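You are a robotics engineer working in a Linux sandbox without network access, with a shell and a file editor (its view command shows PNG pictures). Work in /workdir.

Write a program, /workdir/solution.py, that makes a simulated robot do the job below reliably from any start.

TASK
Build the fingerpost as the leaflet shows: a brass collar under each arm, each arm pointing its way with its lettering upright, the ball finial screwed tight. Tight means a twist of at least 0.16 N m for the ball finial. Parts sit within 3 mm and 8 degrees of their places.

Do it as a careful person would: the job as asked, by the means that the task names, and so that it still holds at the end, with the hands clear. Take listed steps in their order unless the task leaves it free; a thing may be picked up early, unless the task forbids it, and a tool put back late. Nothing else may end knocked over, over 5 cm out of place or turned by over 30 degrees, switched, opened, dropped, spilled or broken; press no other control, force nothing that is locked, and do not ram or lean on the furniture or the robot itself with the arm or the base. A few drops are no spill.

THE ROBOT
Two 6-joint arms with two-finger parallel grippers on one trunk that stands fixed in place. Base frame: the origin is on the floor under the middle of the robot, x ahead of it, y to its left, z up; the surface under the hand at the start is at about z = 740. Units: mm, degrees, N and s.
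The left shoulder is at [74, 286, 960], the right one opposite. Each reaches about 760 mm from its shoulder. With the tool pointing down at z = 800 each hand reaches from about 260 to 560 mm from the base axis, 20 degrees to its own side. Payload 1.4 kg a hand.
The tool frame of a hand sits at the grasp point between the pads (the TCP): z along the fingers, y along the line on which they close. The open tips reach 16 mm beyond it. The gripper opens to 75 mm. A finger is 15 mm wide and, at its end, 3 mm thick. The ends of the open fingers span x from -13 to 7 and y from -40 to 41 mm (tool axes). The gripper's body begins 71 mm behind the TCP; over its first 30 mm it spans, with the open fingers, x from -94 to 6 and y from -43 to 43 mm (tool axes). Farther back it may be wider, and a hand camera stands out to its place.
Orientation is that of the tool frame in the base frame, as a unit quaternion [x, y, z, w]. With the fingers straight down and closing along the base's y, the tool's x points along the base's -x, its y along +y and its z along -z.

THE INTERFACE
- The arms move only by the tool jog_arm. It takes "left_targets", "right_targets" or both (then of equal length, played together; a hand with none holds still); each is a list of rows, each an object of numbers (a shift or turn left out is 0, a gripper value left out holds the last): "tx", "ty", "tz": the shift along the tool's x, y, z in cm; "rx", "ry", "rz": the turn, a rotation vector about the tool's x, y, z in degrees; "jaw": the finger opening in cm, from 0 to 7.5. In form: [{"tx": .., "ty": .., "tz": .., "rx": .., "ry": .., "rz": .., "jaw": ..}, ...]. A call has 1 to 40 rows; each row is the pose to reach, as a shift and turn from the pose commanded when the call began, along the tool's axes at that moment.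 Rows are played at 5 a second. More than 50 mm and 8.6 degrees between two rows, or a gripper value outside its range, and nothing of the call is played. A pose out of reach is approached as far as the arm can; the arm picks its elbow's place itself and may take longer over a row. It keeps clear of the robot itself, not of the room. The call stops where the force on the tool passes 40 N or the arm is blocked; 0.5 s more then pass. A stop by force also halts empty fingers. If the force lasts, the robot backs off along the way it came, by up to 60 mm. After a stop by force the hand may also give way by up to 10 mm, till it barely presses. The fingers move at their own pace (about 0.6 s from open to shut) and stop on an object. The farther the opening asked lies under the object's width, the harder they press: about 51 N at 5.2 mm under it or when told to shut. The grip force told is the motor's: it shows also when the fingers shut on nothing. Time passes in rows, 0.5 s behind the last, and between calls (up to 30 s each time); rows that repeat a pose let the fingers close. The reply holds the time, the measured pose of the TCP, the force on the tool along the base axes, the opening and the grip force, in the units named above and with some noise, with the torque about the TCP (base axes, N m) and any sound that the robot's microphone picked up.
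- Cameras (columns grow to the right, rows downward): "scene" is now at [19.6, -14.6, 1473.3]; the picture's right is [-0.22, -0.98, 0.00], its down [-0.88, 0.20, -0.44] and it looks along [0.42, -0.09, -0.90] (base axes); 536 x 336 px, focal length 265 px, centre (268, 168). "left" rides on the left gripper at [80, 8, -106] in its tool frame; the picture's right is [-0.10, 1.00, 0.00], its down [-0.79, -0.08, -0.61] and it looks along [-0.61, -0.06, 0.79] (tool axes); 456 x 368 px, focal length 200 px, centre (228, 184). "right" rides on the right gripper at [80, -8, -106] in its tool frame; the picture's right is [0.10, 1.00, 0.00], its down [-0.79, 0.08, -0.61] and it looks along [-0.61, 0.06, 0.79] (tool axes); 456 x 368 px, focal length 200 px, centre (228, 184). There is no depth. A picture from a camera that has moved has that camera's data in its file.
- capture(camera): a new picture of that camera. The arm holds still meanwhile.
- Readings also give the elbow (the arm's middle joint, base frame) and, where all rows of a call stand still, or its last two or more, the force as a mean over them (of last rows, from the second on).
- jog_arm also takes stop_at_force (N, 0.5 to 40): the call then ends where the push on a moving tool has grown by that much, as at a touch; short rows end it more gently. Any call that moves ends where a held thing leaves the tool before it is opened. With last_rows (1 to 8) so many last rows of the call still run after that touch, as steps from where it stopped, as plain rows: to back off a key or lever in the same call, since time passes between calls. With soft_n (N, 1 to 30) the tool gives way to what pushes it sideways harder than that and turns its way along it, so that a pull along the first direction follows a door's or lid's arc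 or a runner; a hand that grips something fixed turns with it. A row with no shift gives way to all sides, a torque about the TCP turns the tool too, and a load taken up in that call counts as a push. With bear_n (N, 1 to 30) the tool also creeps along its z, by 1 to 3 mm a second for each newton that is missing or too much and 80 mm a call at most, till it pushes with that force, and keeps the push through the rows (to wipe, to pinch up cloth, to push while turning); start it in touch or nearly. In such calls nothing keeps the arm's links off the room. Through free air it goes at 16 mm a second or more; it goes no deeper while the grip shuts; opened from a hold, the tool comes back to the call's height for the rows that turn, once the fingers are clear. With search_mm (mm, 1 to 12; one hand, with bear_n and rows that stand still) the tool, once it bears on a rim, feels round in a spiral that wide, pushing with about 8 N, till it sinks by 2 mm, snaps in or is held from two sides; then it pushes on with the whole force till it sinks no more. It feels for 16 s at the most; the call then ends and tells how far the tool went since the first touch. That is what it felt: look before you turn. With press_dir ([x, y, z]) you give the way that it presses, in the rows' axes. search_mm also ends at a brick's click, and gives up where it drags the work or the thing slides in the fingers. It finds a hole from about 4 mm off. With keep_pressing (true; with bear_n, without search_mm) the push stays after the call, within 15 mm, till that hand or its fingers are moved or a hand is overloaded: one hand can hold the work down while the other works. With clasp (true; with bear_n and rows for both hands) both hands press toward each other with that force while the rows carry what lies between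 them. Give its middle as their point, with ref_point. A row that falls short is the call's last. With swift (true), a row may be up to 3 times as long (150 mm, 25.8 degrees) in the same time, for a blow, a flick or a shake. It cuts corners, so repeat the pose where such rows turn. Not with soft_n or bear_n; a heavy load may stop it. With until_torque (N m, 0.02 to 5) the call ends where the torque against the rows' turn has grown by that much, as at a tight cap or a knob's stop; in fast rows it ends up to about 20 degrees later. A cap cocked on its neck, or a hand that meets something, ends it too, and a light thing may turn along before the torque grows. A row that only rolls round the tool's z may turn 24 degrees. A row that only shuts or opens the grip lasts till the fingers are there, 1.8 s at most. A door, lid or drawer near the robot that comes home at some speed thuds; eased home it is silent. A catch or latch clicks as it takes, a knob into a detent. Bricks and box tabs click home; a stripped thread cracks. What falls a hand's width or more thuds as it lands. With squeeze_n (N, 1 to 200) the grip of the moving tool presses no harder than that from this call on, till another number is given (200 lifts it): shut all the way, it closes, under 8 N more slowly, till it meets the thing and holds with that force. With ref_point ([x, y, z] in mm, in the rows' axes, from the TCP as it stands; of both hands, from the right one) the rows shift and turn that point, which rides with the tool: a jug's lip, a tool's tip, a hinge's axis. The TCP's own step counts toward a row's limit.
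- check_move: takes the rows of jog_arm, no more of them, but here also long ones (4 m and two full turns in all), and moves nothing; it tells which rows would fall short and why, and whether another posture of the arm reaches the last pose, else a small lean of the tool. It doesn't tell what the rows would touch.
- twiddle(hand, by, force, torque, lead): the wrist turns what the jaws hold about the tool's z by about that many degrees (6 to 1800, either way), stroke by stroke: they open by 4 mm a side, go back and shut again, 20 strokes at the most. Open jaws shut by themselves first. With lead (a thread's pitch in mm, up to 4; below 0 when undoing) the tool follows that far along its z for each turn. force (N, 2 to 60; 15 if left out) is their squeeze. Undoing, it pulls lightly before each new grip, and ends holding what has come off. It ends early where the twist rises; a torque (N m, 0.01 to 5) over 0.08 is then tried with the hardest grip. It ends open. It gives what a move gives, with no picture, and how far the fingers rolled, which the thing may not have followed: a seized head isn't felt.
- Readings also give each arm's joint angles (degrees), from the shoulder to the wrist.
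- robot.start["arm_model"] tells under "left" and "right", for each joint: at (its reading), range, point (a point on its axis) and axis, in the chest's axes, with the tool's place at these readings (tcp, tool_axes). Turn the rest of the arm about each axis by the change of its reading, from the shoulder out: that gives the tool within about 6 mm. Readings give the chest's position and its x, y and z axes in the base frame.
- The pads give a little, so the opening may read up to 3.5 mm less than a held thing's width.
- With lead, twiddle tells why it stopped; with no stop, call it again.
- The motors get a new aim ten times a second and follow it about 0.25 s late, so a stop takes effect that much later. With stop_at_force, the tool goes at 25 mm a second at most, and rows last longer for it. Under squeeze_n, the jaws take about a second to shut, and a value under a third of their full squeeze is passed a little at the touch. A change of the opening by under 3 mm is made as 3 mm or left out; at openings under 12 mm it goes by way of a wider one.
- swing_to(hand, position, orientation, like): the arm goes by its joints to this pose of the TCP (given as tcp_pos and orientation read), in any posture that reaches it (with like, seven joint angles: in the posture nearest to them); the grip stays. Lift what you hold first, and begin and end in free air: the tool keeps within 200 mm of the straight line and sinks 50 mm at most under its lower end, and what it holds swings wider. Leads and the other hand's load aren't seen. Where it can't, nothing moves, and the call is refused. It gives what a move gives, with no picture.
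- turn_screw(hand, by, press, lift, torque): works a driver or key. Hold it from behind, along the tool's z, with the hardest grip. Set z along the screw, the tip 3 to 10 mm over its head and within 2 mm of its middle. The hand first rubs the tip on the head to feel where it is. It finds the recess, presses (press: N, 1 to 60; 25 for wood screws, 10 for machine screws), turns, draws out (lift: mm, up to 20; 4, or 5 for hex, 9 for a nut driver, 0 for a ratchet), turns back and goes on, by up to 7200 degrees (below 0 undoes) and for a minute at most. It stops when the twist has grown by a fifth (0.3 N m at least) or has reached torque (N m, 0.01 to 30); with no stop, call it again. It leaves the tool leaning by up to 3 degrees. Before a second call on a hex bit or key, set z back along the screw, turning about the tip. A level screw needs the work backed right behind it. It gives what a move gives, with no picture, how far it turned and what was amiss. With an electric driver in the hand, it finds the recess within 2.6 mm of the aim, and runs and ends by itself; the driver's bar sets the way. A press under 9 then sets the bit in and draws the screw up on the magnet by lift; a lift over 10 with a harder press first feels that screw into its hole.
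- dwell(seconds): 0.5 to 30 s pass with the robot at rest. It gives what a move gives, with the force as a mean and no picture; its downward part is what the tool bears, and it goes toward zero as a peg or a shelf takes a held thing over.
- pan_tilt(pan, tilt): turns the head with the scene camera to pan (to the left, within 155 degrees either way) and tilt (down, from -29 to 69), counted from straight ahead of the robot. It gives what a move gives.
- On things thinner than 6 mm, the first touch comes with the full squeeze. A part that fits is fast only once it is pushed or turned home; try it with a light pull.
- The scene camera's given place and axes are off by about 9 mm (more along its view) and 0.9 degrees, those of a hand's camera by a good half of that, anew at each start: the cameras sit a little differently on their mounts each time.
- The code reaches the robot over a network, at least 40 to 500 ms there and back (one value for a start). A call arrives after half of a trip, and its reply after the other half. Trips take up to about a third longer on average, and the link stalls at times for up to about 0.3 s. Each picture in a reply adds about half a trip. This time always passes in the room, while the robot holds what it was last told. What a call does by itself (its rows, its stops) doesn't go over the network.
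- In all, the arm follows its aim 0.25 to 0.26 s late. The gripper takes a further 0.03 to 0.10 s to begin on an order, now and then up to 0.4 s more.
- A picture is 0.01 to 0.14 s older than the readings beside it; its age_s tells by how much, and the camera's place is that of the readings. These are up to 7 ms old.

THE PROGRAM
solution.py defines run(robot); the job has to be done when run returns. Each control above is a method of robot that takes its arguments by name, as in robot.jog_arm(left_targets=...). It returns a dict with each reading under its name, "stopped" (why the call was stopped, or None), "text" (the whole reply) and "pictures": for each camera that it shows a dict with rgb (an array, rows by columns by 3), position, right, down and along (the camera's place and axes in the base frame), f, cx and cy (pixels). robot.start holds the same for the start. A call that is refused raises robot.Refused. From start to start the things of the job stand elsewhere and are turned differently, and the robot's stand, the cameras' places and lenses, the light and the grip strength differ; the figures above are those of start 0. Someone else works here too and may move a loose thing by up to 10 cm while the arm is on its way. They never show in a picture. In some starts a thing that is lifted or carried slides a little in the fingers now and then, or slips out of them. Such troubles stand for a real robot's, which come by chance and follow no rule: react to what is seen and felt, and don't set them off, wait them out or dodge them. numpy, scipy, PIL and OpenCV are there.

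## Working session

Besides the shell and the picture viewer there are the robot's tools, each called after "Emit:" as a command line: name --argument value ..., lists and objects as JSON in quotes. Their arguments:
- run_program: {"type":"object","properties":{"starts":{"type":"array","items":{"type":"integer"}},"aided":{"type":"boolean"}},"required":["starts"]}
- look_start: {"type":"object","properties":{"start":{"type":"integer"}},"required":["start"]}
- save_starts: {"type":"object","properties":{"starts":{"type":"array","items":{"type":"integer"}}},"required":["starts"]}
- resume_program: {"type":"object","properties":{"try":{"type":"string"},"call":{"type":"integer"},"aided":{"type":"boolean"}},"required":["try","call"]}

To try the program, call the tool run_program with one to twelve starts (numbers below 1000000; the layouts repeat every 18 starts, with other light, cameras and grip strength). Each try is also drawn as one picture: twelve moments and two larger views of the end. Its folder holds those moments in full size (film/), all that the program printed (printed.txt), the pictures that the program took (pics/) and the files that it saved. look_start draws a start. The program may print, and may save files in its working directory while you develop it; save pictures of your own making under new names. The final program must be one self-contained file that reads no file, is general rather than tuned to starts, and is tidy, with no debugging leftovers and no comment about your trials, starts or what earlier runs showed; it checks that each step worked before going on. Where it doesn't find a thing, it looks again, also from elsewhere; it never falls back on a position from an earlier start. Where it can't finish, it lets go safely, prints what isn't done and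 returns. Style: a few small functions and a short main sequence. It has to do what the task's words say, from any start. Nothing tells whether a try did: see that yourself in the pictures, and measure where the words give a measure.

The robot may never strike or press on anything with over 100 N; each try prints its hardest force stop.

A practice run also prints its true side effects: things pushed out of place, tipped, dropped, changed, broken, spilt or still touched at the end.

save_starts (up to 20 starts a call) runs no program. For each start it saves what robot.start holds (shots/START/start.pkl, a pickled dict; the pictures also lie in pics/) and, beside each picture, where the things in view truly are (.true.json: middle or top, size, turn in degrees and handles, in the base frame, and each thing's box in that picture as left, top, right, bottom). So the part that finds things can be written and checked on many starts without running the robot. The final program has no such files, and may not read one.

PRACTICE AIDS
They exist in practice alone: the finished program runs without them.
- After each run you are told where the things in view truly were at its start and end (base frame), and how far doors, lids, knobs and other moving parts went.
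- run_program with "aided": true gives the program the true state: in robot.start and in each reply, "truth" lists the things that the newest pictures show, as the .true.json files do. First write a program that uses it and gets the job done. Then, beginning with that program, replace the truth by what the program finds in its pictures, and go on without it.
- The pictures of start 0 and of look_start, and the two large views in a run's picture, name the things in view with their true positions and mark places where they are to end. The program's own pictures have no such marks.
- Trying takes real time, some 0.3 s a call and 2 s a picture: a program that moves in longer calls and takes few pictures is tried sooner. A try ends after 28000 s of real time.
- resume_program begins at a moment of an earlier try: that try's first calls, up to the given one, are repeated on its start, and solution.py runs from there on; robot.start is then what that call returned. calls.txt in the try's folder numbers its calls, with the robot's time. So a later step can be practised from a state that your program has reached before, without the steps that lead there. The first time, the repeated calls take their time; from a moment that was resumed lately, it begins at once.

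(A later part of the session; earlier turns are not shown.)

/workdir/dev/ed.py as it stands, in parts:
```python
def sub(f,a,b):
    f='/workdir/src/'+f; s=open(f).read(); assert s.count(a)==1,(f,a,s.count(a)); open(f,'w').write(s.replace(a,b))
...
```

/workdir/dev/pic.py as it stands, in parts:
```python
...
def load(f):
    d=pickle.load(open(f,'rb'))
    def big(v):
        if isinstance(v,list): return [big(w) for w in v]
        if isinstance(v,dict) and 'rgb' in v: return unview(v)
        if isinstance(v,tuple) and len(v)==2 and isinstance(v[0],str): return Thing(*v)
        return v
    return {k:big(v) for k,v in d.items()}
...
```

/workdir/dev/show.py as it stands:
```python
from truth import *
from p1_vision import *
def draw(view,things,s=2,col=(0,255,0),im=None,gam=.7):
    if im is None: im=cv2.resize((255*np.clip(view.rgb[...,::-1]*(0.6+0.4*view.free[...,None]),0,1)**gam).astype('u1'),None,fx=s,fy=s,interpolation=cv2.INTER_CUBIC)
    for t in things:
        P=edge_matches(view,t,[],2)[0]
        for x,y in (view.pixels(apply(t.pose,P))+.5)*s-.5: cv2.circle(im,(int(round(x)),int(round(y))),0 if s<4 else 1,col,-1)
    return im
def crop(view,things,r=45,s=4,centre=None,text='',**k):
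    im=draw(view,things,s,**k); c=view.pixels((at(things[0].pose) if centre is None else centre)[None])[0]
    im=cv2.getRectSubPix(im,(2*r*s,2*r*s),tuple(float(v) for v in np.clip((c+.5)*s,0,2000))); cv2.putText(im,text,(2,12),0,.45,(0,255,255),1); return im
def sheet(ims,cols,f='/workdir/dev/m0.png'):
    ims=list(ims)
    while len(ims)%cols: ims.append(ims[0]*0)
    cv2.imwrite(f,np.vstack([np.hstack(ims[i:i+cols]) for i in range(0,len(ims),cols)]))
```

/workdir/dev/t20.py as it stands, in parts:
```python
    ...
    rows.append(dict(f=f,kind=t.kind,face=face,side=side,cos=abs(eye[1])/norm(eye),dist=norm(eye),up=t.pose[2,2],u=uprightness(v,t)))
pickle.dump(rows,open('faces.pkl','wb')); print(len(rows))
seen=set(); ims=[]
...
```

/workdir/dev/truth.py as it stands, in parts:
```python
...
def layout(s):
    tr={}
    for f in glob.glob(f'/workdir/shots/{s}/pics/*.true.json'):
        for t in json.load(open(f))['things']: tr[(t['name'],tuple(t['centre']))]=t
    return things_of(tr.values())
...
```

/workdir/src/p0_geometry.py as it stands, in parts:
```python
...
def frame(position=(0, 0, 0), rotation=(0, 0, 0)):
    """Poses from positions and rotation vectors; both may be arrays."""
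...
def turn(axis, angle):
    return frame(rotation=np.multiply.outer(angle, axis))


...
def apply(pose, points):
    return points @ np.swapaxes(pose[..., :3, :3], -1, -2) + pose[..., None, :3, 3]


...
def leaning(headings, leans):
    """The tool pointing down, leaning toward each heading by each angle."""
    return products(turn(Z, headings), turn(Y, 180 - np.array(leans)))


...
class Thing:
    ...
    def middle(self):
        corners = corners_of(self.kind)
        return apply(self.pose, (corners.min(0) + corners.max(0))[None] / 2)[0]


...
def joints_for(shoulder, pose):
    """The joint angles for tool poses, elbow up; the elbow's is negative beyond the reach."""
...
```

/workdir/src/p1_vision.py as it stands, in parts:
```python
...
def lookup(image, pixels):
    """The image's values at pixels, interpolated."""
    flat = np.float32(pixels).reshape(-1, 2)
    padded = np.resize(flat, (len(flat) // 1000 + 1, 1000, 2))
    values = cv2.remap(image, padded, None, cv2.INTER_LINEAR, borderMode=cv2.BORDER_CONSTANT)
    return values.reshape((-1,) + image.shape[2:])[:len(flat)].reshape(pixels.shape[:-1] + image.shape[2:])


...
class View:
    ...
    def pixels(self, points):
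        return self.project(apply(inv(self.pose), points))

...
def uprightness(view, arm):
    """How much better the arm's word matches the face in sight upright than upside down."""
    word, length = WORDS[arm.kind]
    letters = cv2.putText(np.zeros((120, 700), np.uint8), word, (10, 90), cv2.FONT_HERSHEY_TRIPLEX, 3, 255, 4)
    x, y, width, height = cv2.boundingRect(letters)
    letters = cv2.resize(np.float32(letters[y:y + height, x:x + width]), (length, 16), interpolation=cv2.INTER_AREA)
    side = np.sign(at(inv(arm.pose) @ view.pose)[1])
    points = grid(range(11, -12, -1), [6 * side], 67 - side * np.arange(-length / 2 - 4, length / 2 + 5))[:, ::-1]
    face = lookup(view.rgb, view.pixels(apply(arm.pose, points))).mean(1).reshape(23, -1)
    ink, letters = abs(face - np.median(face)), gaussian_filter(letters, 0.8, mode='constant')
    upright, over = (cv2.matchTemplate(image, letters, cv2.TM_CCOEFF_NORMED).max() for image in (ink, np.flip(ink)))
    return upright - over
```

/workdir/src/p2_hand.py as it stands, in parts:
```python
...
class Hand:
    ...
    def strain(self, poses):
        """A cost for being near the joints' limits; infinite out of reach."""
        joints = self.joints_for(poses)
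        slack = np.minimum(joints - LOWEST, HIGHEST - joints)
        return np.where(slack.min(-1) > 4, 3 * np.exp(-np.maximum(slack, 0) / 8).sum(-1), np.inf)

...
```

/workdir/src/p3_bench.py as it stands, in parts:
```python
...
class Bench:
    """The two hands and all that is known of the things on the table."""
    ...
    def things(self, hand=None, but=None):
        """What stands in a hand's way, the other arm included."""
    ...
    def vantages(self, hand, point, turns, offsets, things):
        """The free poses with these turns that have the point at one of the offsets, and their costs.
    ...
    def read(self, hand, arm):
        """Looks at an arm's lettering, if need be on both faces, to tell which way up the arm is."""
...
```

View /workdir/dev/m0.png

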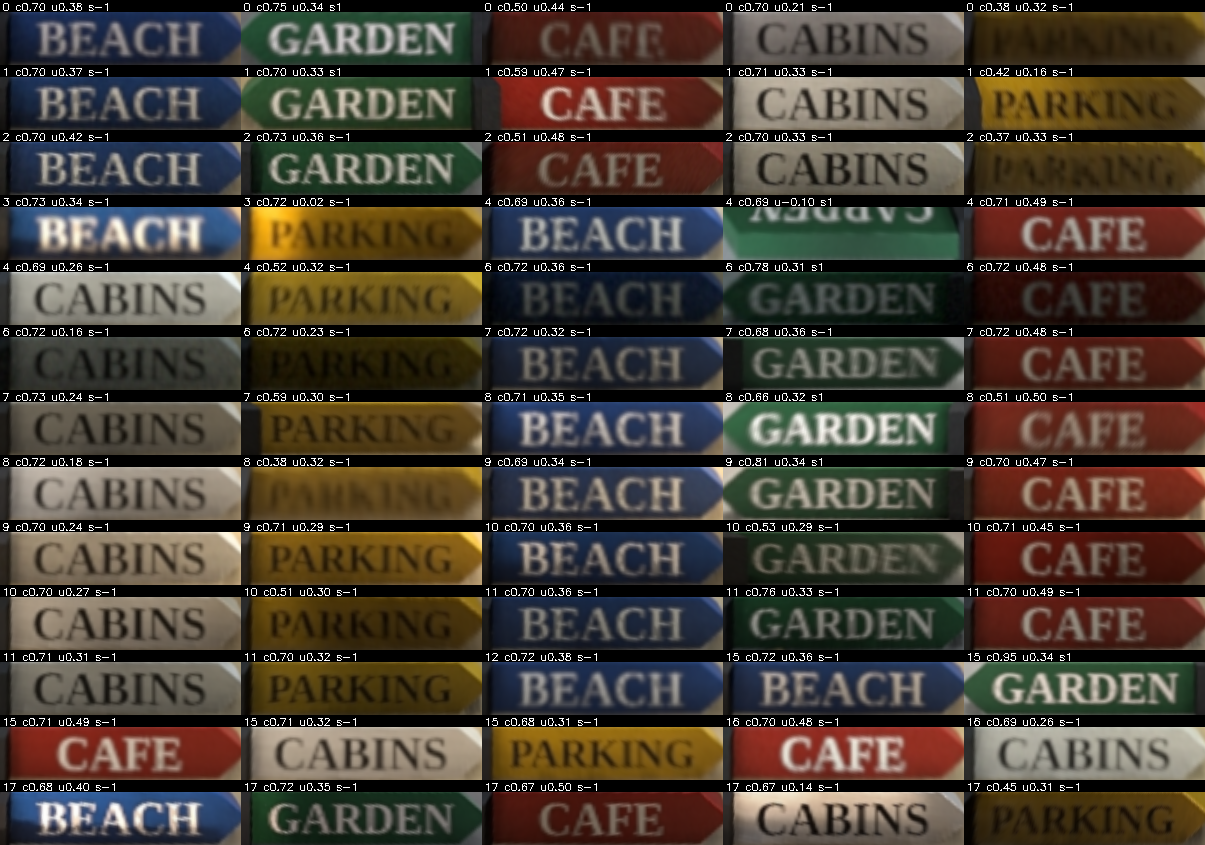

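```bash
cd /workdir/dev; export OMP_NUM_THREADS=1; cat > t21.py <<'E'
from pic import *
rows=pickle.load(open('faces.pkl','rb'))
def up(r,sig,blur,signed=True,hp_t=True):
    word,length=WORDS[r['kind']]
    letters = cv2.putText(np.zeros((120, 700), np.uint8), word, (10, 90), cv2.FONT_HERSHEY_TRIPLEX, 3, 255, 4)
    x, y, width, height = cv2.boundingRect(letters)
    letters = cv2.resize(np.float32(letters[y:y + height, x:x + width]), (length, 16), interpolation=cv2.INTER_AREA)
    n=int(length/2+4)
    face=r['face'][4:49:2,120-2*n:121+2*n:2].mean(2)
    face=np.log(face+.02)*(-1 if r['kind'] in('yellow','white') else 1)
    ink=face-gaussian_filter(face,sig); letters=gaussian_filter(letters,blur,mode='constant')
    if hp_t: letters=letters-gaussian_filter(letters,sig)
    a,b=(cv2.matchTemplate(np.float32(image), letters, cv2.TM_CCOEFF_NORMED).max() for image in (ink, np.flip(ink)))
    return a,b
for sig,blur,hp in ((3,.8,1),(4,.8,1),((0,4),.8,1),((0,3),.8,1),((0,6),.8,1),((0,4),1.1,1),((0,4),.8,0),(4,.8,0)):
    print(sig,blur,hp)
    for k in ARMS:
        g=np.array([up(r,sig,blur,hp_t=hp) for r in rows if r['kind']==k and r['cos']>.3]); d=np.sort(g[:,0]-g[:,1])
        b=np.array([up(r,sig,blur,hp_t=hp) for r in rows if r['kind']==k and r['cos']<=.3]).reshape(-1,2)
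        print('  %-7s'%k,' '.join('%.2f'%x for x in d[:4]),'med %.2f'%np.median(d),'score %.2f'%np.median(g[:,0]),'| edge-on',' '.join('%.2f'%x for x in b[:,0]-b[:,1]))
E
python t21.py
```

```text
3 0.8 1
  blue    0.01 0.10 0.34 0.34 med 0.36 score 0.78 | edge-on 0.26
  yellow  0.38 0.39 0.40 0.41 med 0.42 score 0.58 | edge-on 0.15 -0.06 0.15 0.15 0.04 -0.01
  green   -0.04 0.02 0.33 0.33 med 0.35 score 0.63 | edge-on -0.04 -0.05
  red     0.31 0.32 0.33 0.33 med 0.33 score 0.61 | edge-on 
  white   0.34 0.35 0.35 0.35 med 0.36 score 0.69 | edge-on 0.22 0.20 0.01 0.19 -0.01 0.01
4 0.8 1
  blue    0.02 0.13 0.38 0.38 med 0.40 score 0.80 | edge-on 0.31
  yellow  0.39 0.40 0.41 0.41 med 0.43 score 0.59 | edge-on 0.17 -0.07 0.14 0.13 0.06 -0.01
  green   -0.03 0.03 0.37 0.37 med 0.38 score 0.65 | edge-on -0.02 -0.03
  red     0.36 0.36 0.37 0.37 med 0.38 score 0.65 | edge-on 
  white   0.35 0.36 0.36 0.36 med 0.38 score 0.70 | edge-on 0.22 0.20 0.01 0.20 -0.01 0.02
(0, 4) 0.8 1
  blue    0.01 0.13 0.37 0.37 med 0.38 score 0.81 | edge-on 0.26
  yellow  0.41 0.41 0.43 0.43 med 0.45 score 0.62 | edge-on 0.18 -0.06 0.14 0.15 0.06 -0.02
  green   -0.06 -0.04 0.28 0.29 med 0.30 score 0.66 | edge-on -0.00 -0.02
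  red     0.29 0.30 0.30 0.30 med 0.31 score 0.63 | edge-on 
  white   0.32 0.32 0.32 0.32 med 0.34 score 0.70 | edge-on 0.22 0.19 -0.01 0.18 -0.02 0.02
(0, 3) 0.8 1
  blue    0.01 0.10 0.32 0.32 med 0.34 score 0.79 | edge-on 0.22
  yellow  0.40 0.41 0.42 0.42 med 0.45 score 0.60 | edge-on 0.16 -0.06 0.15 0.17 0.05 -0.01
  green   -0.06 -0.05 0.24 0.24 med 0.26 score 0.65 | edge-on -0.03 -0.05
  red     0.22 0.24 0.24 0.25 med 0.25 score 0.57 | edge-on 
  white   0.29 0.29 0.29 0.29 med 0.30 score 0.69 | edge-on 0.22 0.19 0.00 0.18 -0.02 0.01
(0, 6) 0.8 1
  blue    0.01 0.17 0.42 0.43 med 0.45 score 0.81 | edge-on 0.32
  yellow  0.41 0.42 0.43 0.44 med 0.45 score 0.63 | edge-on 0.19 -0.08 0.12 0.11 0.07 -0.05
  green   -0.04 -0.01 0.33 0.33 med 0.36 score 0.67 | edge-on 0.02 0.01
  red     0.39 0.39 0.39 0.39 med 0.40 score 0.67 | edge-on 
  white   0.34 0.34 0.35 0.35 med 0.37 score 0.72 | edge-on 0.20 0.18 0.00 0.19 -0.01 0.02
(0, 4) 1.1 1
  blue    0.02 0.14 0.38 0.39 med 0.40 score 0.83 | edge-on 0.28
  yellow  0.41 0.42 0.43 0.43 med 0.46 score 0.65 | edge-on 0.20 -0.07 0.15 0.15 0.08 -0.03
  green   -0.06 -0.04 0.28 0.30 med 0.32 score 0.69 | edge-on 0.00 -0.01
  red     0.32 0.32 0.33 0.33 med 0.34 score 0.67 | edge-on 
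  white   0.31 0.32 0.32 0.32 med 0.33 score 0.71 | edge-on 0.22 0.20 -0.01 0.19 -0.03 0.02
(0, 4) 0.8 0
  blue    0.03 0.15 0.39 0.39 med 0.41 score 0.80 | edge-on 0.30
  yellow  0.39 0.40 0.41 0.41 med 0.43 score 0.60 | edge-on 0.19 -0.07 0.12 0.11 0.07 -0.05
  green   -0.04 -0.02 0.31 0.32 med 0.33 score 0.65 | edge-on 0.01 -0.00
  red     0.36 0.37 0.37 0.37 med 0.38 score 0.63 | edge-on 
  white   0.31 0.32 0.32 0.32 med 0.33 score 0.68 | edge-on 0.19 0.18 -0.00 0.18 -0.02 0.03
4 0.8 0
  blue    -0.01 0.15 0.40 0.40 med 0.43 score 0.81 | edge-on 0.37
  yellow  0.39 0.39 0.41 0.42 med 0.43 score 0.59 | edge-on 0.19 -0.08 0.13 0.11 0.07 -0.05
  green   -0.03 0.02 0.38 0.38 med 0.39 score 0.67 | edge-on -0.03 -0.03
  red     0.40 0.41 0.42 0.42 med 0.43 score 0.67 | edge-on 
  white   0.35 0.36 0.36 0.36 med 0.37 score 0.70 | edge-on 0.21 0.20 0.01 0.21 -0.01 0.03
```

```bash
cd /workdir/dev; export OMP_NUM_THREADS=1; cat > e1.py <<'E'
from ed import *
sub('p1_vision.py',"""    face = lookup(view.rgb, view.pixels(apply(arm.pose, points))).mean(1).reshape(23, -1)
    ink, letters = abs(face - np.median(face)), gaussian_filter(letters, 0.8, mode='constant')
""","""    face = np.log(lookup(view.rgb, view.pixels(apply(arm.pose, points))).mean(1).reshape(23, -1) + 0.02)
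    ink = (face - gaussian_filter(face, 4)) * (-1 if arm.kind in ('yellow', 'white') else 1)
    letters = gaussian_filter(letters, 0.8, mode='constant')
""")
E
cat ed.py; python e1.py; cat truth.py; head -30 ../runs/036_start13/log.txt; cat > t22.py <<'E'
from truth import *
for s in range(18):
    L=layout(s)
    print(s,[(t.kind,t.middle.round()[:2]) for t in L if t.kind in('foot','tray','leaflet')])
E
python t22.py
```

```text
def sub(f,a,b):
    f='/workdir/src/'+f; s=open(f).read(); assert s.count(a)==1,(f,a,s.count(a)); open(f,'w').write(s.replace(a,b))
def between(f,a,z,b):
    "replace from a up to (not including) z; z=None: to the end"
    f='/workdir/src/'+f; s=open(f).read(); assert s.count(a)==1,(f,a,s.count(a)); i=s.index(a); j=len(s) if z is None else s.index(z,i+len(a)); open(f,'w').write(s[:i]+b+s[j:])
import sys,json,glob,pickle; sys.path.insert(0,'/workdir/src')
from p0_geometry import *
np.set_printoptions(precision=1,suppress=True,linewidth=220)
def thing_of(t):
    n=t['name']; c=np.array(t['centre'],float)
    if t.get('size') is None: return None
    yaw,tilt=t['yaw'],t['tilt']; R=turn(Z,yaw)
    if 'foot' in n: return Thing('foot',frame(c-22*Z)@turn(Z,yaw-90))
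    if n.endswith('sign arm'): return Thing(n.split()[0],frame(c)@R@turn(X,tilt)@frame(-59*X))
    if 'collar' in n and 'tray' not in n: return Thing('collar',frame(c)@R@turn(X,tilt))
    if 'post' in n and 'leaflet' not in n: return Thing('post',frame(c)@R@turn(X,tilt)@frame(105*Z))
    if 'finial' in n: return Thing('finial',frame(c)@R@turn(X,-tilt)@frame(5*Z))
    if 'tray' in n: return Thing('tray',frame([c[0],c[1],740])@turn(Z,yaw+90))
    if 'leaflet' in n: return Thing('leaflet',frame([c[0],c[1],740])@turn(Z,yaw+90)@frame(-96.5*X))
def things_of(ts): return [x for x in map(thing_of,ts) if x]
def layout(s):
    tr={}
    for f in glob.glob(f'/workdir/shots/{s}/pics/*.true.json'):
        for t in json.load(open(f))['things']: tr[(t['name'],tuple(t['centre']))]=t
    return things_of(tr.values())
Thing.riders=()
if __name__=='__main__':
  for s in range(18):
    L=layout(s); g=lambda k:[t for t in L if t.kind==k]
    f=lambda t,ax:'(%d,%d,%d)'%(*at(t.pose)[:2],yaw_of(t.pose[:3,ax]*(1 if ax==0 else -1)))
    print(s,'foot',*[f(t,0) for t in g('foot')],'green',*[f(t,0) for t in g('green')],'fin',*[f(t,2) for t in g('finial')],'leaf',*[f(t,0) for t in g('leaflet')],'trays',*[f(t,0) for t in g('tray')],'collars',*sorted(['(%d,%d)'%tuple(at(t.pose)[:2]) for t in g('collar') if at(t.pose)[2]<748]))
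   4    7s spot leaflet 0.4 [775.8 129.6 740. ] 
   4    7s spot tray 0.47 [ 493.9 -252.5  740. ] 
   4    7s spot tray 0.49 [492.1 404.2 740. ] 
   4    7s spot foot 0.78 [542.  169.2 740. ] 
   4    7s spot blue 0.43 [544.4 472.3 756. ] 
   4    7s spot yellow 0.6 [365.1 459.3 756. ] 
   4    7s spot green 0.54 [695.1 494.1 756. ] 
   4    7s spot red 0.53 [425.9 464.7 756. ] 
   4    7s spot white 0.35 [484.1 465.4 755.5] 
   4    7s spot post 0.7 [ 377.6 -187.8  758. ] 
   4    7s spot finial 0.61 [ 638.5 -347.5  759. ] 
   4    7s spot collar 0.71 [ 394.8 -316.1  756. ] 
   4    7s spot collar 0.7 [ 486.4 -254.8  756. ] 
   4    7s spot collar 0.64 [ 486.4 -315.7  756. ] 
   4    7s spot collar 0.63 [ 559.9 -223.2  756. ] 
   4    7s spot collar 0.59 [460.2 -76.9 756. ] 
   4    7s TROUBLE find the parts no places to look at the foot from 
   6   21s spot foot 0.78 [541.8 169.  740. ] 
   6   21s spot blue 0.43 [544.1 472.3 756. ] 
   6   21s spot yellow 0.6 [365.1 459.1 756. ] 
   6   21s spot green 0.55 [695.1 494.2 756. ] 
   6   21s spot red 0.54 [425.4 464.6 756. ] 
   6   21s spot white 0.35 [484.3 465.4 755.5] 
   6   21s spot post 0.7 [ 378.6 -187.8  758. ] 
   6   21s spot finial 0.62 [ 638.8 -347.6  759. ] 
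   6   21s spot collar 0.7 [ 394.7 -316.1  756. ] 
   6   21s spot collar 0.69 [ 486.5 -255.1  756. ] 
   6   21s spot collar 0.66 [ 486.7 -315.8  756. ] 
   6   21s spot collar 0.62 [ 560.  -223.2  756. ] 
   6   21s spot collar 0.59 [460.  -77.3 756. ] 
0 [('foot', array([ 417., -120.])), ('tray', array([ 388., -405.])), ('tray', array([379., 270.])), ('leaflet', array([ 701., -101.]))]
1 [('foot', array([416.,  42.])), ('tray', array([ 388., -305.])), ('tray', array([382., 377.])), ('leaflet', array([698., 143.]))]
2 [('foot', array([470., -65.])), ('tray', array([ 386., -403.])), ('tray', array([388., 265.])), ('leaflet', array([ 721., -193.]))]
3 [('foot', array([513., -17.])), ('tray', array([479., 344.])), ('tray', array([ 488., -355.]))]
4 [('foot', array([441.,  95.])), ('tray', array([ 438., -355.])), ('tray', array([442., 342.]))]
5 [('foot', array([446.,  21.])), ('tray', array([ 388., -305.])), ('tray', array([387., 369.]))]
6 [('foot', array([520., -58.])), ('tray', array([ 485., -395.])), ('tray', array([483., 229.]))]
7 [('foot', array([479.,  17.])), ('tray', array([ 438., -305.])), ('tray', array([438., 365.]))]
8 [('foot', array([442.,  -6.])), ('tray', array([383., 302.])), ('tray', array([ 388., -355.]))]
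9 [('foot', array([512., -38.])), ('tray', array([488., 315.])), ('tray', array([ 488., -355.]))]
10 [('foot', array([374.,  92.])), ('tray', array([ 438., -355.])), ('tray', array([438., 315.]))]
11 [('foot', array([523.,  -6.])), ('tray', array([ 488., -305.])), ('tray', array([481., 354.]))]
12 [('foot', array([586.,  40.])), ('tray', array([492., 424.])), ('tray', array([ 488., -255.]))]
13 [('foot', array([533., 153.])), ('tray', array([ 488., -255.])), ('tray', array([484., 382.]))]
14 [('foot', array([527., 150.])), ('tray', array([479., 435.])), ('tray', array([ 505., -246.]))]
15 [('foot', array([515.,  24.])), ('tray', array([ 435., -265.])), ('tray', array([440., 425.]))]
16 [('foot', array([462.,  -4.])), ('tray', array([ 456., -258.])), ('tray', array([433., 419.]))]
17 [('foot', array([529., -65.])), ('tray', array([436., 266.])), ('tray', array([ 438., -405.]))]
```

```bash
cd /workdir/dev; export OMP_NUM_THREADS=1; cat t16.py | head -30; cat > t22.py <<'E'
from pic import *
from p7_main import *
import builtins; builtins.dbg=lambda *a,**k:0
class R: pass
def bench_of(s):
    r=R(); r.start=pickle.load(open('/workdir/shots/%d/start.pkl'%s,'rb')); b=Bench(r); L=layout(s)
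    b.fixed=[t for t in L if t.kind in('leaflet','tray')]; b.loose=[t for t in L if t not in b.fixed]
    for hand in b.hands:
        home = hand.shoulder @ turn(Z, 45 * hand.side) @ frame((310, 0, 25)) @ leaning(0, 12)[0]; hand.read_pose=home
    return b
if __name__=='__main__':
  for s in range(18):
    b=bench_of(s); foot=[t for t in b.loose if t.kind=='foot'][0]; o=[]
    for hand in b.hands:
      for leans,offs in ((range(-10, 41, 10),[(30, 0, 120), (60, 0, 110), (50, 0, 180)]),(range(-10, 61, 10),[(30, 0, 120), (60, 0, 110), (50, 0, 180),(70,0,240)])):
        poses,_=b.vantages(hand, foot.middle, leaning(HEADINGS, leans),offs, b.things(hand)); j=hand.joints_for(poses)
        easy = (j[:, 2] > 38) & (hand.strain(poses) < 0.3) & (abs(j[:, 5]) < 85)
        o.append('%4d %s'%(easy.sum(),np.int32(np.ptp(j[easy],axis=0)) if easy.any() else ''))
    print(s,*o)
E
python t22.py
```

```text
from pic import *
import builtins,time; builtins.dbg=print
from p7_main import *
b=cpload('035_start9',2); t=[x for x in b.loose if x.kind=='finial'][0]
fin=b.expect('finial',POST_TOP+26.5)
for p,yaw in (((779,-312),30),((779,-312),120),((779,-312),210),((779,-312),300),((790,-300),0),((660,-219),-169)):
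    t.pose=frame((*p,756))@turn(Z,yaw)@turn(Y,81); t0=time.time()
    try:
        h,g,o,tg,fin_=plan(b,t,raised(fin.pose,8)@twins('finial'),35); print('   ',at(inv(g)),(t.pose@g)[2,:3].round(2).tolist(),time.time()-t0)
    except Trouble as e: print(e)
0  130 [ 43  57  71  66  79 168]  170 [ 66  58  82  85 118 169]   38 [ 26  32  47  52  71 119]   89 [ 43  60  87  98 101 129]
1   70 [ 31  43  63  61  76 143]  122 [ 53  65  95 108 107 151]  111 [ 39  53  73  63  79 168]  156 [ 63  61  96 103 108 169]
2   83 [ 36  42  61  63  77 167]  152 [ 66  61  91 110 118 167]   40 [ 26  31  46  44  71 119]  110 [ 54  67  89 102 117 153]
3   48 [ 29  35  51  55  76 140]  121 [ 59  62  90 102 118 163]   39 [ 28  31  44  51  71 122]  108 [ 56  67  89  98 117 153]
4   41 [ 26  33  48  48  75 135]  103 [ 50  60  88  99 117 155]  119 [ 39  55  75  65  77 167]  174 [ 69  63  96 101 118 169]
5   65 [ 32  39  59  59  78 159]  130 [ 60  61  96 106 117 168]   82 [ 34  43  62  61  78 161]  140 [ 62  55  93 109 116 162]
6   55 [ 30  37  55  54  76 141]  130 [ 63  61  93 104 118 166]   25 [22 28 37 36 63 98]   90 [ 55  57  83  89 116 141]
7   51 [ 30  37  53  54  75 140]  120 [ 60  59  91 101 115 167]   61 [ 31  39  60  59  78 154]  130 [ 61  61  97 106 118 163]
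8   80 [ 33  42  60  60  78 160]  137 [ 57  55  91 107 115 164]   76 [ 33  43  63  57  78 160]  135 [ 56  65  94 108 115 163]
9   55 [ 32  36  54  57  76 144]  129 [ 60  62  92 104 118 157]   36 [ 28  30  43  49  71 121]  104 [ 57  60  87 100 116 147]
10   52 [ 25  39  59  58  67 150]   98 [ 52  60  95 105  95 151]  138 [ 46  56  76  65  77 169]  165 [ 67  57  84  74  98 169]
11   41 [ 26  35  48  50  75 136]  114 [ 57  65  91 101 118 160]   38 [ 26  32  45  45  71 118]  110 [ 56  67  89  97 118 158]
12   13 [17 18 21 25 46 63]   71 [ 52  50  75  79 109 112]   24 [22 25 36 36 64 98]   89 [ 57  57  83  90 115 140]
13    6 [ 8 10  6 11 24 30]   56 [ 49  47  67  71 108 108]   73 [ 34  43  63  60  78 158]  148 [ 71  65  97 109 118 167]
14    6 [ 8 10  5 11 24 30]   56 [ 46  46  67  71 106 103]   77 [ 34  42  63  61  78 159]  150 [ 72  65  96 108 117 162]
15   39 [ 28  31  45  51  71 121]  106 [ 55  61  88  98 115 139]   49 [ 29  35  53  56  76 140]  124 [ 59  62  91 103 118 164]
16   72 [ 32  42  62  58  78 159]  141 [ 61  64  98 105 115 167]   65 [ 32  39  59  57  78 159]  134 [ 61  61  96 107 115 161]
17   53 [ 30  37  55  54  76 140]  128 [ 66  60  94 103 118 164]   20 [21 23 30 29 57 81]   87 [ 58  54  79  91 117 148]
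```

```bash
cd /workdir/dev; cat > stats.py <<'E'
import sys,glob,re,numpy as np
np.set_printoptions(precision=1,suppress=True,linewidth=200)
def vecs(l): return [np.array(v.replace(',',' ').split(),float) for v in re.findall(r'\[([-0-9. ,e+]+)\]',l)]
def q(a): a=np.array(a); return 'n%d med %.1f p90 %.1f max %.1f'%(len(a),np.median(a),np.percentile(a,90),a.max()) if len(a) else ''
for run in sys.argv[1:]:
    A={k:[] for k in('preERR','preSTEP','conf','REL','partstep','seat')}
    for f in sorted(glob.glob('/workdir/runs/%s_start*/log.txt'%run),key=lambda f:int(f.split('start')[1].split('/')[0])):
        L=open(f).read().split('\n'); B={k:[] for k in A}
        for l in L:
            v=vecs(l)
            if ' pregrasp' in l and 'ERR' in l: B['preERR'].append(np.linalg.norm(v[-1])); B['preSTEP'].append(np.linalg.norm(v[0][:3]))
            if ' confirm' in l: B['conf'].append(np.linalg.norm(v[1]))
            if 'REL' in l: B['REL'].append(np.linalg.norm(v[1][:2])); B['partstep'].append(np.linalg.norm(v[0][:3]))
            if ' seat' in l: B['seat'].append(np.linalg.norm(v[0][:3]))
        for k in A: A[k]+=B[k]
        last=[l for l in L if 'CHECKPOINT' in l]
        print(f.split('/')[3],'cal',re.findall(r'worst (\S+) chi (\S+)',' '.join(L)),'preERR',q(B['preERR']),'presses',sum(' pressed' in l for l in L),'troubles',sum('TROUBLE' in l for l in L),last[-1].strip() if last else '')
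    for k in A: print('  ',k,q(A[k]))
E
python stats.py 036; grep -h "confirm" ../runs/036*/log.txt | awk '{print}' | cut -c1-130 | sort -k4 | head -20
```

```text
036_start0 cal [('0.94', '3.2'), ('0.99', '2.8')] preERR n14 med 1.8 p90 4.4 max 6.0 presses 12 troubles 0 705 1419s CHECKPOINT 0 cpu 177
036_start2 cal [('1.10', '3.0'), ('0.77', '3.4')] preERR n15 med 2.5 p90 3.7 max 4.5 presses 12 troubles 0 724 1596s CHECKPOINT 0 cpu 194
036_start3 cal [('1.30', '2.8'), ('0.85', '3.1')] preERR n5 med 1.8 p90 4.1 max 5.0 presses 4 troubles 6 227  426s CHECKPOINT 9 cpu 77
036_start7 cal [('0.59', '3.3'), ('1.09', '3.4')] preERR n15 med 3.3 p90 5.6 max 6.1 presses 13 troubles 0 719 1550s CHECKPOINT 0 cpu 202
036_start9 cal [('1.04', '2.8'), ('1.05', '2.4')] preERR n17 med 3.1 p90 6.5 max 73.1 presses 12 troubles 2 792 1685s CHECKPOINT 0 cpu 230
036_start11 cal [('0.99', '1.9'), ('0.93', '4.0')] preERR n16 med 2.9 p90 4.9 max 5.5 presses 13 troubles 0 771 1606s CHECKPOINT 0 cpu 190
036_start13 cal [] preERR  presses 0 troubles 6 
036_start14 cal [] preERR  presses 0 troubles 6 
036_start15 cal [('1.37', '2.3'), ('0.57', '3.3')] preERR n24 med 2.4 p90 3.2 max 273.1 presses 17 troubles 4 1025 2160s CHECKPOINT 0 cpu 314
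036_start17 cal [('1.15', '2.6'), ('0.55', '3.2')] preERR n13 med 2.1 p90 3.4 max 82.0 presses 11 troubles 7 544 1207s CHECKPOINT 3 cpu 210
   preERR n119 med 2.5 p90 5.2 max 273.1
   preSTEP n119 med 1.7 p90 3.5 max 13.7
   conf n121 med 1.6 p90 3.0 max 5.4
   REL n108 med 1.0 p90 2.4 max 4.8
   partstep n108 med 3.1 p90 6.6 max 8.5
   seat n116 med 2.7 p90 6.3 max 17.1
 490  922s   confirm [0.67, 0.53] [ 1.3  4.1 -0.4] ERR [ 1.3  0.9 -0.2]
 218  443s   confirm [0.74, 0.43] [ 1.1 -0.8 -0.2] ERR [ 1.8 -0.7 -0.3]
 759 1445s   confirm [0.78, 0.35] [ 1.4 -1.6 -0.1] ERR [ 1.9 -1.9  0.5]
 202  360s   confirm [0.78, 0.48] [ 0.4  2.  -0.4] ERR [ 0.6  1.8 -0.1]
 232  441s   confirm [0.78, 0.51] [ 0.5 -0.7  0.1] ERR [-2.  -0.7  0.1] 0.2
 335  749s   confirm [0.79, 0.51] [-0.3 -0.2  0.1] ERR [-2.3 -0.5  0.3] 0.2
 286  608s   confirm [0.79, 0.55] [0.7 0.4 0.1] ERR [-2.2  0.3 -0.3] 0.4
 560 1059s   confirm [0.79] [-0.4  0.8  0.2] ERR [ 4.3 -2.1  0. ]
 876 1715s   confirm [0.8, 0.55] [ 1.4  0.2 -0.1] ERR [-0.4 -1.8 -0.6]
 177  362s   confirm [0.82, 0.57] [1.  0.8 0.2] ERR [-1.  -2.3  1. ] 0.4
 156  273s   confirm [0.83, 0.51] [-0.8  1.7  0.3] ERR [1.6 1.8 0.4] 0.9
 177  332s   confirm [0.85, 0.32] [ 0.5  1.9 -0.4] ERR [-0.3 -1.  -0.5]
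 260  514s   confirm [0.85, 0.44] [0.6 0.6 0.4] ERR [-1.6 -2.3  1.6] 0.4
 170  392s   confirm [0.85, 0.49] [ 0.2 -1.2 -0.1] ERR [-0.6 -1.4  0.3] 0.3
 258  486s   confirm [0.86, 0.44] [ 1.7 -1.7 -0.1] ERR [ 2. -3. -0.]
 112  200s   confirm [0.86, 0.48] [ 0.   0.6 -0.1] ERR [ 0.4 -1.4 -0.6]
  73  130s   confirm [0.86] [-4.7  2.7 -0.1] ERR [-10.    1.1   1.1] 179.9
 519  982s   confirm [0.87, 0.39] [1.2 0.5 0.2] ERR [-0.8 -2.5  1.2] 0.4
 787 1498s   confirm [0.87, 0.53] [ 2.6 -0.3  0.1] ERR [ 1.9 -1.4 -0.5]
 281  537s   confirm [0.87, 0.55] [ 0.3 -0.  -0.1] ERR [4.  0.  0.5]
```

```bash
cd /workdir; grep -n "TROUBLE" runs/036_start{0,2,7,9,11,15}/log.txt | cut -c1-220; grep -n MOVED runs/036_start{0,2,7,9,11,15}/log.txt | grep tray | cut -c1-220
```

```text
runs/036_start9/log.txt:94: 113  208s TROUBLE fit the collar under the blue arm the collar part is not where it was 
runs/036_start9/log.txt:407: 743 1580s TROUBLE screw the finial tight stopped in row 16 (right hand): the held thing left the tool; the commanded pose is now the measured one 
runs/036_start15/log.txt:338: 537 1008s TROUBLE fit the red arm stopped in row 4 (left hand): the held thing left the tool; the commanded pose is now the measured one 
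runs/036_start15/log.txt:473: 802 1520s TROUBLE screw the finial tight stopped in row 4 (right hand): the held thing left the tool; the commanded pose is now the measured one 
runs/036_start15/log.txt:480: 824 1564s TROUBLE screw the finial tight the finial part is not where it was 
runs/036_start15/log.txt:482: 826 1568s TROUBLE screw the finial tight the right arm falls short 
runs/036_start9/log.txt:178:      [255] MOVED collar tray (array([ 488., -355.,  746.]), -90.0, 0) -> (array([ 481., -354.,  746.]), -88.0, 0)
```

```bash
cd /workdir; sed -n 455,560p runs/036_start15/log.txt | cut -c1-200; echo; sed -n 165,182p runs/036_start9/log.txt | cut -c1-200;  sed -n 398,425p runs/036_start9/log.txt | cut -c1-200
```

```text
 759 1445s   beside tray 0.25 ERR [-2.  -1.1  1.8]
 759 1445s plan finial hand 0 cost 7.1 take 0.7/0.2 w 54 stage [484.8 -76.6 766. ] q [  6.  72.  35.  42. -38. -69.] [ 13.  53.  76.  39. -31.  83.] 
 764 1460s pregrasp finial 0.81 like 0.69 [ 0.9 -1.2  0.8  0.1 -0.  -0.5] ERR [ 1.4 -1.5  1.3]
 771 1467s   grip [-1.2 -0.9 -3.5 -0.2  0.1  0.1] [-2.1 -0.2  2. ] 
 774 1471s   lifted 29.3 [-13.6  -0.6  -0.3] 
 774 1471s     route 25 4 2 [23.1 19.9] 
 777 1478s   inspect 0.91 [ 2.2 -0.8  1.  -0.   0.3 -0. ] 
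 780 1482s   put [ 0.3 -0.  -2.  -0.2  0.   0.3] [ 1.3 -0.4  2. ] 
 782 1485s     route 25 1 2 [20.2 36. ] 
 785 1492s locate finial 30 1.26 [-1.  -0.   0.2] ERR [ 7.   4.  -4.4]
 785 1492s locate finial 30 1.64 [-0.  0.  1.] ERR [-0.7 -1.1 -0.6]
 787 1498s   confirm [0.87, 0.53] [ 2.6 -0.3  0.1] ERR [ 1.9 -1.4 -0.5]
 787 1498s   beside tray 0.88 ERR [-0.3 -2.5  1.9]
 787 1498s plan finial hand 0 cost 0.2 take 0.0/0.0 w 54 final [ 385.2   30.8 1000.7] q [ 26.  40.  93.  13. -10. -15.] [46. 19. 67. 58.  0.  0.] 
 787 1498s     route 25 2 2 [27.5 28.6] 
 792 1509s pregrasp finial 0.88 like 0.77 [ 2.   0.1  0.9 -0.   0.  -0.1] ERR [ 1.3 -1.   0.2]
 800 1517s   grip [ 1.1  0.6  1.6  0.  -0.3  0.1] [-5.  -1.6  0.6] 
      [802] stopped in row 4 (right hand): the held thing left the tool; the commanded pose is now the measured one
 802 1520s TROUBLE screw the finial tight stopped in row 4 (right hand): the held thing left the tool; the commanded pose is now the measured one 
      [808] MOVED ball finial (array([484., -79., 761.]), -91.0, 0) -> (array([480., -70., 755.]), -116.0, 80)
 808 1530s spot foot 0.52 [385.2  32.  740. ] 
 811 1537s follow foot 0.8 [ 0.  -0.7 -0.4 -0.5 -0.9  0.1] ERR [ 0.2 -0.4 -0.2] 1.5
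 815 1545s spot finial 0.56 [476.1 -64.6 759. ] 
 817 1550s   seat finial 0.53 0.39 [-13.9  -7.2   7.   -0.    0.   -0. ] ERR [-108.3   90.4  247.6]
 824 1564s pregrasp finial 0.45 like 0.05 [13.3 -3.2 -0.5 -0.  -0.  -0.3] ERR [-81.2  94.4 243.1]
 824 1564s TROUBLE screw the finial tight the finial part is not where it was 
      [826] right hand out of reach, approached as far as the arm can: row 4 (row 4: joint 4 at its end (1 is at the shoulder); short by 7.0 mm and 0.0 degrees)
 826 1568s TROUBLE screw the finial tight the right arm falls short 
 830 1575s spot foot 0.53 [385.  32. 740.] 
 832 1581s follow foot 0.78 [-0.4  0.5 -0.4 -0.7 -0.3  0. ] ERR [ 0.1  0.2 -0.2] 1.5
 835 1587s spot finial 0.57 [476.  -64.6 759. ] 
 837 1593s   seat finial 0.58 -0.02 [ 1.1  1.1 -3.2  0.1  0.   0.1] ERR [-93.8  99.2 237.4]
 840 1603s   seat finial 0.46 -0.07 [ 0.8 -0.4 -3.   0.  -0.   0. ] ERR [-94.1  97.6 237.7]
 840 1603s     route 25 5 2 [40. 39.] 
 842 1608s locate finial 30 1.5 [-1.  -0.   0.2] ERR [-0.4 -1.5 -0.5]
 842 1608s locate finial 30 0.99 [0. 0. 1.] ERR [-2.3 -4.9  6. ]
 844 1614s   confirm [0.94, 0.5] [0.6 0.8 0.4] ERR [ 0.2 -0.7 -0.2]
 844 1614s   beside tray 0.03 ERR [-0.3 -2.5  1.9]
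 844 1614s plan finial hand 0 cost 8.3 take 0.2/0.1 w 54 stage [348.9 186.4 756. ] q [ 23.  47.  78.  41. -34. -91.] [66. 61. 51. 37. 23. 14.] 
 849 1642s pregrasp finial 0.89 like 0.71 [ 2.1 -0.1  0.3  0.   0.   0.6] ERR [ 1.8 -1.6 -0.3]
 857 1650s   grip [-0.9 -2.1 -2.3 -0.3  0.5 -0.3] [-5.2 -3.4  4.5] 
 860 1654s   lifted 29.3 [-6.9 -1.1 -0.1] 
 860 1654s     route 25 147 3 [21.8 20.1] 
 864 1681s   inspect 0.89 [ 1.  -0.7  1.3 -0.   0.5 -0.1] 
 868 1687s   put [-1.4 -3.8 -1.2 -0.4  0.3 -0.1] [-1.1 -3.7  0.6] 
 870 1690s     route 25 133 3 [10. 40.] 
 872 1704s     route 25 11 2 [40.  29.1] 
 874 1708s locate finial 30 1.76 [-1.   0.   0.2] ERR [-1.8 -1.9 -0.5]
 874 1708s locate finial 30 1.29 [-0. -0.  1.] ERR [-4.9  5.2  4.4]
 874 1708s     route 25 2 2 [31.2 29.9] 
 876 1715s   confirm [0.8, 0.55] [ 1.4  0.2 -0.1] ERR [-0.4 -1.8 -0.6]
 876 1715s plan finial hand 1 cost 2.7 take 1.7/1.1 w 54 final [ 384.8   30.6 1000.7] q [  2.  52.  86.  66.  30. -55.] [-44.   7.  86.  50. -19. -23.] 
 876 1715s     route 25 4 3 [29.  25.5] 
 880 1729s pregrasp finial 0.95 like 0.81 [-0.6  0.   0.8 -0.   0.  -0.1] ERR [-2.4 -1.9  0.3]
 882 1731s   grip [-0.9  0.2  0.  -0.   0.1  0.1] [-0.6 -0.9  1.5] 
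 884 1734s   lifted 30.0 [ 3.8 -0.6 -3.9] 
 884 1734s     route 25 35 3 [16.3 30. ] 
 891 1751s   views (66, 163, 3.1) own -18.0 
 892 1751s   base white 0.83 [-0.4 -0.4  2.   0.2 -0.8  1. ] 
 892 1751s   base white 0.82 [ 0.6 -2.   0.1 -0.2 -0.2 -0.1] 
 892 1751s   part finial 0.84 [-4.3  3.2 -0.4  0.6  0.9 -0.1] REL [-0.2 -0.2  1. ] true [-4.1  2.9 58. ] 
 897 1758s   at rim [ 0.2  0.4  0.2 -0.1 -0.1  0. ] [ 2.  -2.8  0.9] 
 898 1761s   pressed [ 0.5  0.6 -2.  -0.3 -1.2 -0.3] [-0.2  1.2  0.7] 
 904 1784s   stroke 54.0 [0.02, -0.05, 0.09] [-4.8  1.4 -4.2] [-1.7 -1.1 -0.3  0.2 -0.5  0.4] 
 909 1801s   stroke 30.4 [-0.01, -0.04, 0.11] [-4.   0.2 -0.5] [-0.3 -0.4 -1.1  0.  -0.4  0.3] 
 914 1818s   stroke 30.4 [-0.08, 0.0, 0.13] [-7.6  2.6 -0.3] [-1.  -3.3 -0.5  0.2 -0.6  0.2] 
 919 1834s   stroke 30.4 [0.04, -0.07, 0.08] [-3.4 -0.2 -0.1] [-0.6  0.1 -1.6  0.4 -0.5  0.4] 
 925 1852s   stroke 30.4 [-0.03, -0.09, 0.13] [-4.9  1.7  0.2] [ 1.  -1.4 -0.6  0.3 -0.4  0.1] 
 930 1869s   stroke 30.4 [0.02, -0.08, 0.11] [-8.1  2.5  0.6] [ 0.5 -1.4 -0.7 -0.  -0.5  0.3] 
 935 1886s   stroke 30.4 [-0.11, -0.03, 0.06] [-8.6  2.2 -0.5] [ 0.2 -1.3 -0.8  0.1 -0.7  0.4] 
 940 1903s   stroke 30.4 [-0.03, -0.1, 0.06] [-4.2  1.  -0.4] [ 0.5 -1.6  0.2 -0.1 -0.3 -0. ] 
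 945 1919s   stroke 30.4 [0.01, -0.13, 0.1] [-8.7  2.6  0.2] [ 0.1 -1.3  0.2  0.  -0.6 -0. ] 
 950 1936s   stroke 30.4 [-0.03, -0.09, 0.1] [-8.3  2.8 -0.2] [-0.2 -1.8 -0.4  0.1 -0.5 -0.1] 
 954 1952s   stroke 30.4 [-0.01, -0.09, 0.09] [-3.3  1.   0.4] [ 0.1 -1.2  0.8 -0.3 -0.7  0.4] 
 959 1968s   stroke 30.4 [0.01, -0.03, 0.08] [ 0.6 -1.4  0.8] [-0.2 -3.2  0.5 -0.  -0.6  0.4] 
 964 1985s   stroke 30.4 [0.0, -0.06, 0.12] [-6.   0.8  0.4] [ 0.2 -1.9  0.7 -0.2 -0.5  0.2] 
 969 2002s   stroke 30.4 [0.05, -0.16, 0.14] [-7.7  1.6  0.3] [ 1.3 -0.9 -0.9  0.4 -0.5  0. ] 
 975 2020s   stroke 30.4 [0.04, -0.06, 0.13] [-4.8 -1.2  0.2] [ 0.9 -2.  -0.4  0.1 -0.5  0.1] 
 982 2038s   stroke 30.4 [0.03, -0.13, 0.1] [-3.5  1.   0.1] [ 2.1  1.7 -2.   0.7 -0.4  0.3] 
 987 2055s   stroke 30.4 [-0.06, -0.14, 0.08] [-2.1  0.1  0.4] [ 1.1 -1.6 -0.4  0.7 -1.   0.2] 
 992 2072s   stroke 30.4 [0.0, -0.13, 0.09] [-9.1  2.6 -0.1] [ 0.4 -1.7  0.1  0.1 -0.4  0.2] 
 997 2089s   stroke 30.4 [0.01, 0.02, -0.01] [ 4.5 -1.5  1.9] [-0.5 -2.8  1.1 -0.2 -0.3  0.4] 
1003 2106s   stroke 30.4 [0.01, -0.06, 0.07] [-3.8  0.8 -0.5] [ 0.3 -1.  -0.5  0.1 -0.8  0.2] 
1008 2123s   stroke 30.4 [0.15, -0.25, 0.36] [-7.9  1.2  0.3] [ 1.4 -1.  -0.5  0.3 -0.4  0.9] 
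1014 2140s   stroke 30.4 [0.01, -0.03, 0.37] [-7.3  1.1 -0.3] [ 0.4 -1.3 -0.6 -0.  -0.2  1. ] 
1017 2143s   ease 0.92 [-1.1  0.1  1.9 -0.  -0.  -0. ] ERR [-1.1 -0.8  1.6]
1024 2154s   seat finial 0.92 0.79 [-0.9 -1.8  1.1 -0.3  0.1  0.2] ERR [-0.8 -2.8  0.8]
1024 2154s CHECKPOINT 1 cpu 314 
1025 2160s CHECKPOINT 0 cpu 314 

 234  467s   views (-80, 163, 2.2) own 17.0 
 235  467s   base post 0.81 [ 2.2  0.1  1.3 -0.2  1.9 -0.3] 
 235  467s   base post 0.86 [ 3.1  3.9  3.1 -0.6 -0.1 -0.5] 
 235  467s   part collar 0.78 [-5.  -5.3 -1.7 -1.1 -1.8  0. ] REL [-1.6 -3.7 -0.2] true [-4.  -4.7 27.1] 
 239  472s   views (-65, 163, 2.1) own 17.0 
 240  472s   base post 0.85 [ 3.   1.3  1.8 -0.7  1.9 -0.5] 
 240  472s   base post 0.89 [ 2.6  4.1  2.4 -0.7 -0.1 -0.4] 
 240  472s   part collar 0.72 [-0.2  0.2  0.6  0.3  0.9 -0.2] REL [-2.5 -3.7  0.3] true [ 3.   1.3 28.1] 
 247  480s   at rim [ 0.2  0.   1.7  0.1 -0.1  0.1] [0.5 2.1 0.4] 
 248  483s   pressed [  0.5  -0.5 -10.1   0.1   0.3  -0.3] [-5.1 -5.  -3.8] 
 250  489s   lowered [-0.8  0.5  2.7  0.1 -0.1 -0.1] [0.8 0.7 2. ] 
      [251] heard: thud
 252  492s     route 25 34 4 [19.4 28.7] 
      [255] MOVED collar tray (array([ 488., -355.,  746.]), -90.0, 0) -> (array([ 481., -354.,  746.]), -88.0, 0)
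 255  500s   seat collar 0.92 0.59 [ 0.2  1.1 -0.2  0.2  0.1 -0.1] ERR [-1.7 -1.7  0.4]
 255  500s CHECKPOINT 9 cpu 101 
 258  508s locate yellow 30 1.76 [0. 0. 1.] ERR [-2.2 -2.9  1.2] 0.4
 258  508s locate yellow 30 1.03 [-0.  1. -0.] ERR [ 1.5 -1.1 -3.3] 4.8
 702 1447s   stroke 30.6 [0.08, 0.01, 0.15] [-0.4 -4.  -2.7] [ 1.1 -2.1 -0.5 -0.1 -0.  -0. ] 
 707 1464s   stroke 30.8 [0.09, 0.07, 0.11] [-3.6 -8.9 -4.8] [ 1.4 -1.7 -1.4  0.1  0.2  0.3] 
 714 1482s   stroke 30.4 [0.08, 0.0, 0.09] [-1.1 -4.1 -1.5] [ 1.5 -1.9 -0.6  0.2 -0.1  0.1] 
 719 1499s   stroke 30.4 [0.05, 0.02, 0.13] [-3.5 -8.5 -4.5] [ 1.7 -2.2 -0.7 -0.2  0.1  0. ] 
 725 1516s   stroke 30.6 [0.08, -0.02, -0.01] [-4.6 -7.2 -6.1] [ 1.4 -2.7 -0.5 -0.3 -0.   0. ] 
 730 1533s   stroke 30.6 [0.05, 0.01, 0.11] [-1.3 -4.4 -3.2] [ 2.1 -2.5 -0.3 -0.   0.1  0.1] 
 734 1549s   stroke 30.8 [0.1, 0.06, 0.08] [-2.8 -8.5 -5.2] [ 1.9 -2.5 -0.1 -0.1  0.   0.3] 
 739 1566s   stroke 30.4 [-0.04, 0.07, 0.38] [3.3 1.5 1.4] [-0.3 -2.3  0.6 -0.5  0.1  1.7] 
      [743] stopped in row 16 (right hand): the held thing left the tool; the commanded pose is now the measured one
 743 1580s TROUBLE screw the finial tight stopped in row 16 (right hand): the held thing left the tool; the commanded pose is now the measured one 
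 745 1582s     route 25 3 2 [29.8 40. ] 
 748 1589s spot foot 0.19 [ 230.  -597.7  740. ] 
 750 1594s follow foot 0.76 [-0.8  1.3 -1.3 -0.1 -0.3  0.5] ERR [-1.8 -0.4 -0.7] 0.5
 753 1600s spot finial 0.21 [552.2  -7.5 769. ] 
 755 1606s   seat finial 0.9 0.79 [-1.8 -5.9  1.5  0.3  0.1  0.1] ERR [-2.4 -6.5  1.5]
 761 1620s pregrasp finial 0.88 like 0.78 [-0.3 -4.3 -0.3 -0.1 -0.1  0.2] ERR [-0.9 -4.9  2.7]
 765 1624s   grip [-0.4  0.5 -0.1  0.2 -0.2  0.1] [3.  2.1 1.5] 
 768 1632s   stroke 53.7 [0.05, -0.03, 0.04] [-2.3 -5.2 -2.5] [-0.1 -0.7  1.2  0.5 -0.2  0.2] 
 772 1648s   stroke 30.4 [0.1, 0.03, 0.43] [-3.6 -8.8  0.5] [-0.5  2.5  0.9  0.3  0.2  1.5] 
 777 1665s   stroke 30.4 [0.06, 0.02, 0.35] [-1.5 -5.2 -4.6] [0.  2.1 0.2 0.6 0.4 1.6] 
 780 1667s   ease 0.92 [ 0.3 -2.3  1.6  0.   0.  -0. ] ERR [-1.3 -2.8  1.6]
 789 1678s   seat finial 0.91 0.7 [-0.1 -0.8  0.9 -0.   0.1 -0.1] ERR [-0.8 -1.3  0.9]
 792 1685s CHECKPOINT 1 cpu 230 
 792 1685s CHECKPOINT 0 cpu 230 
```

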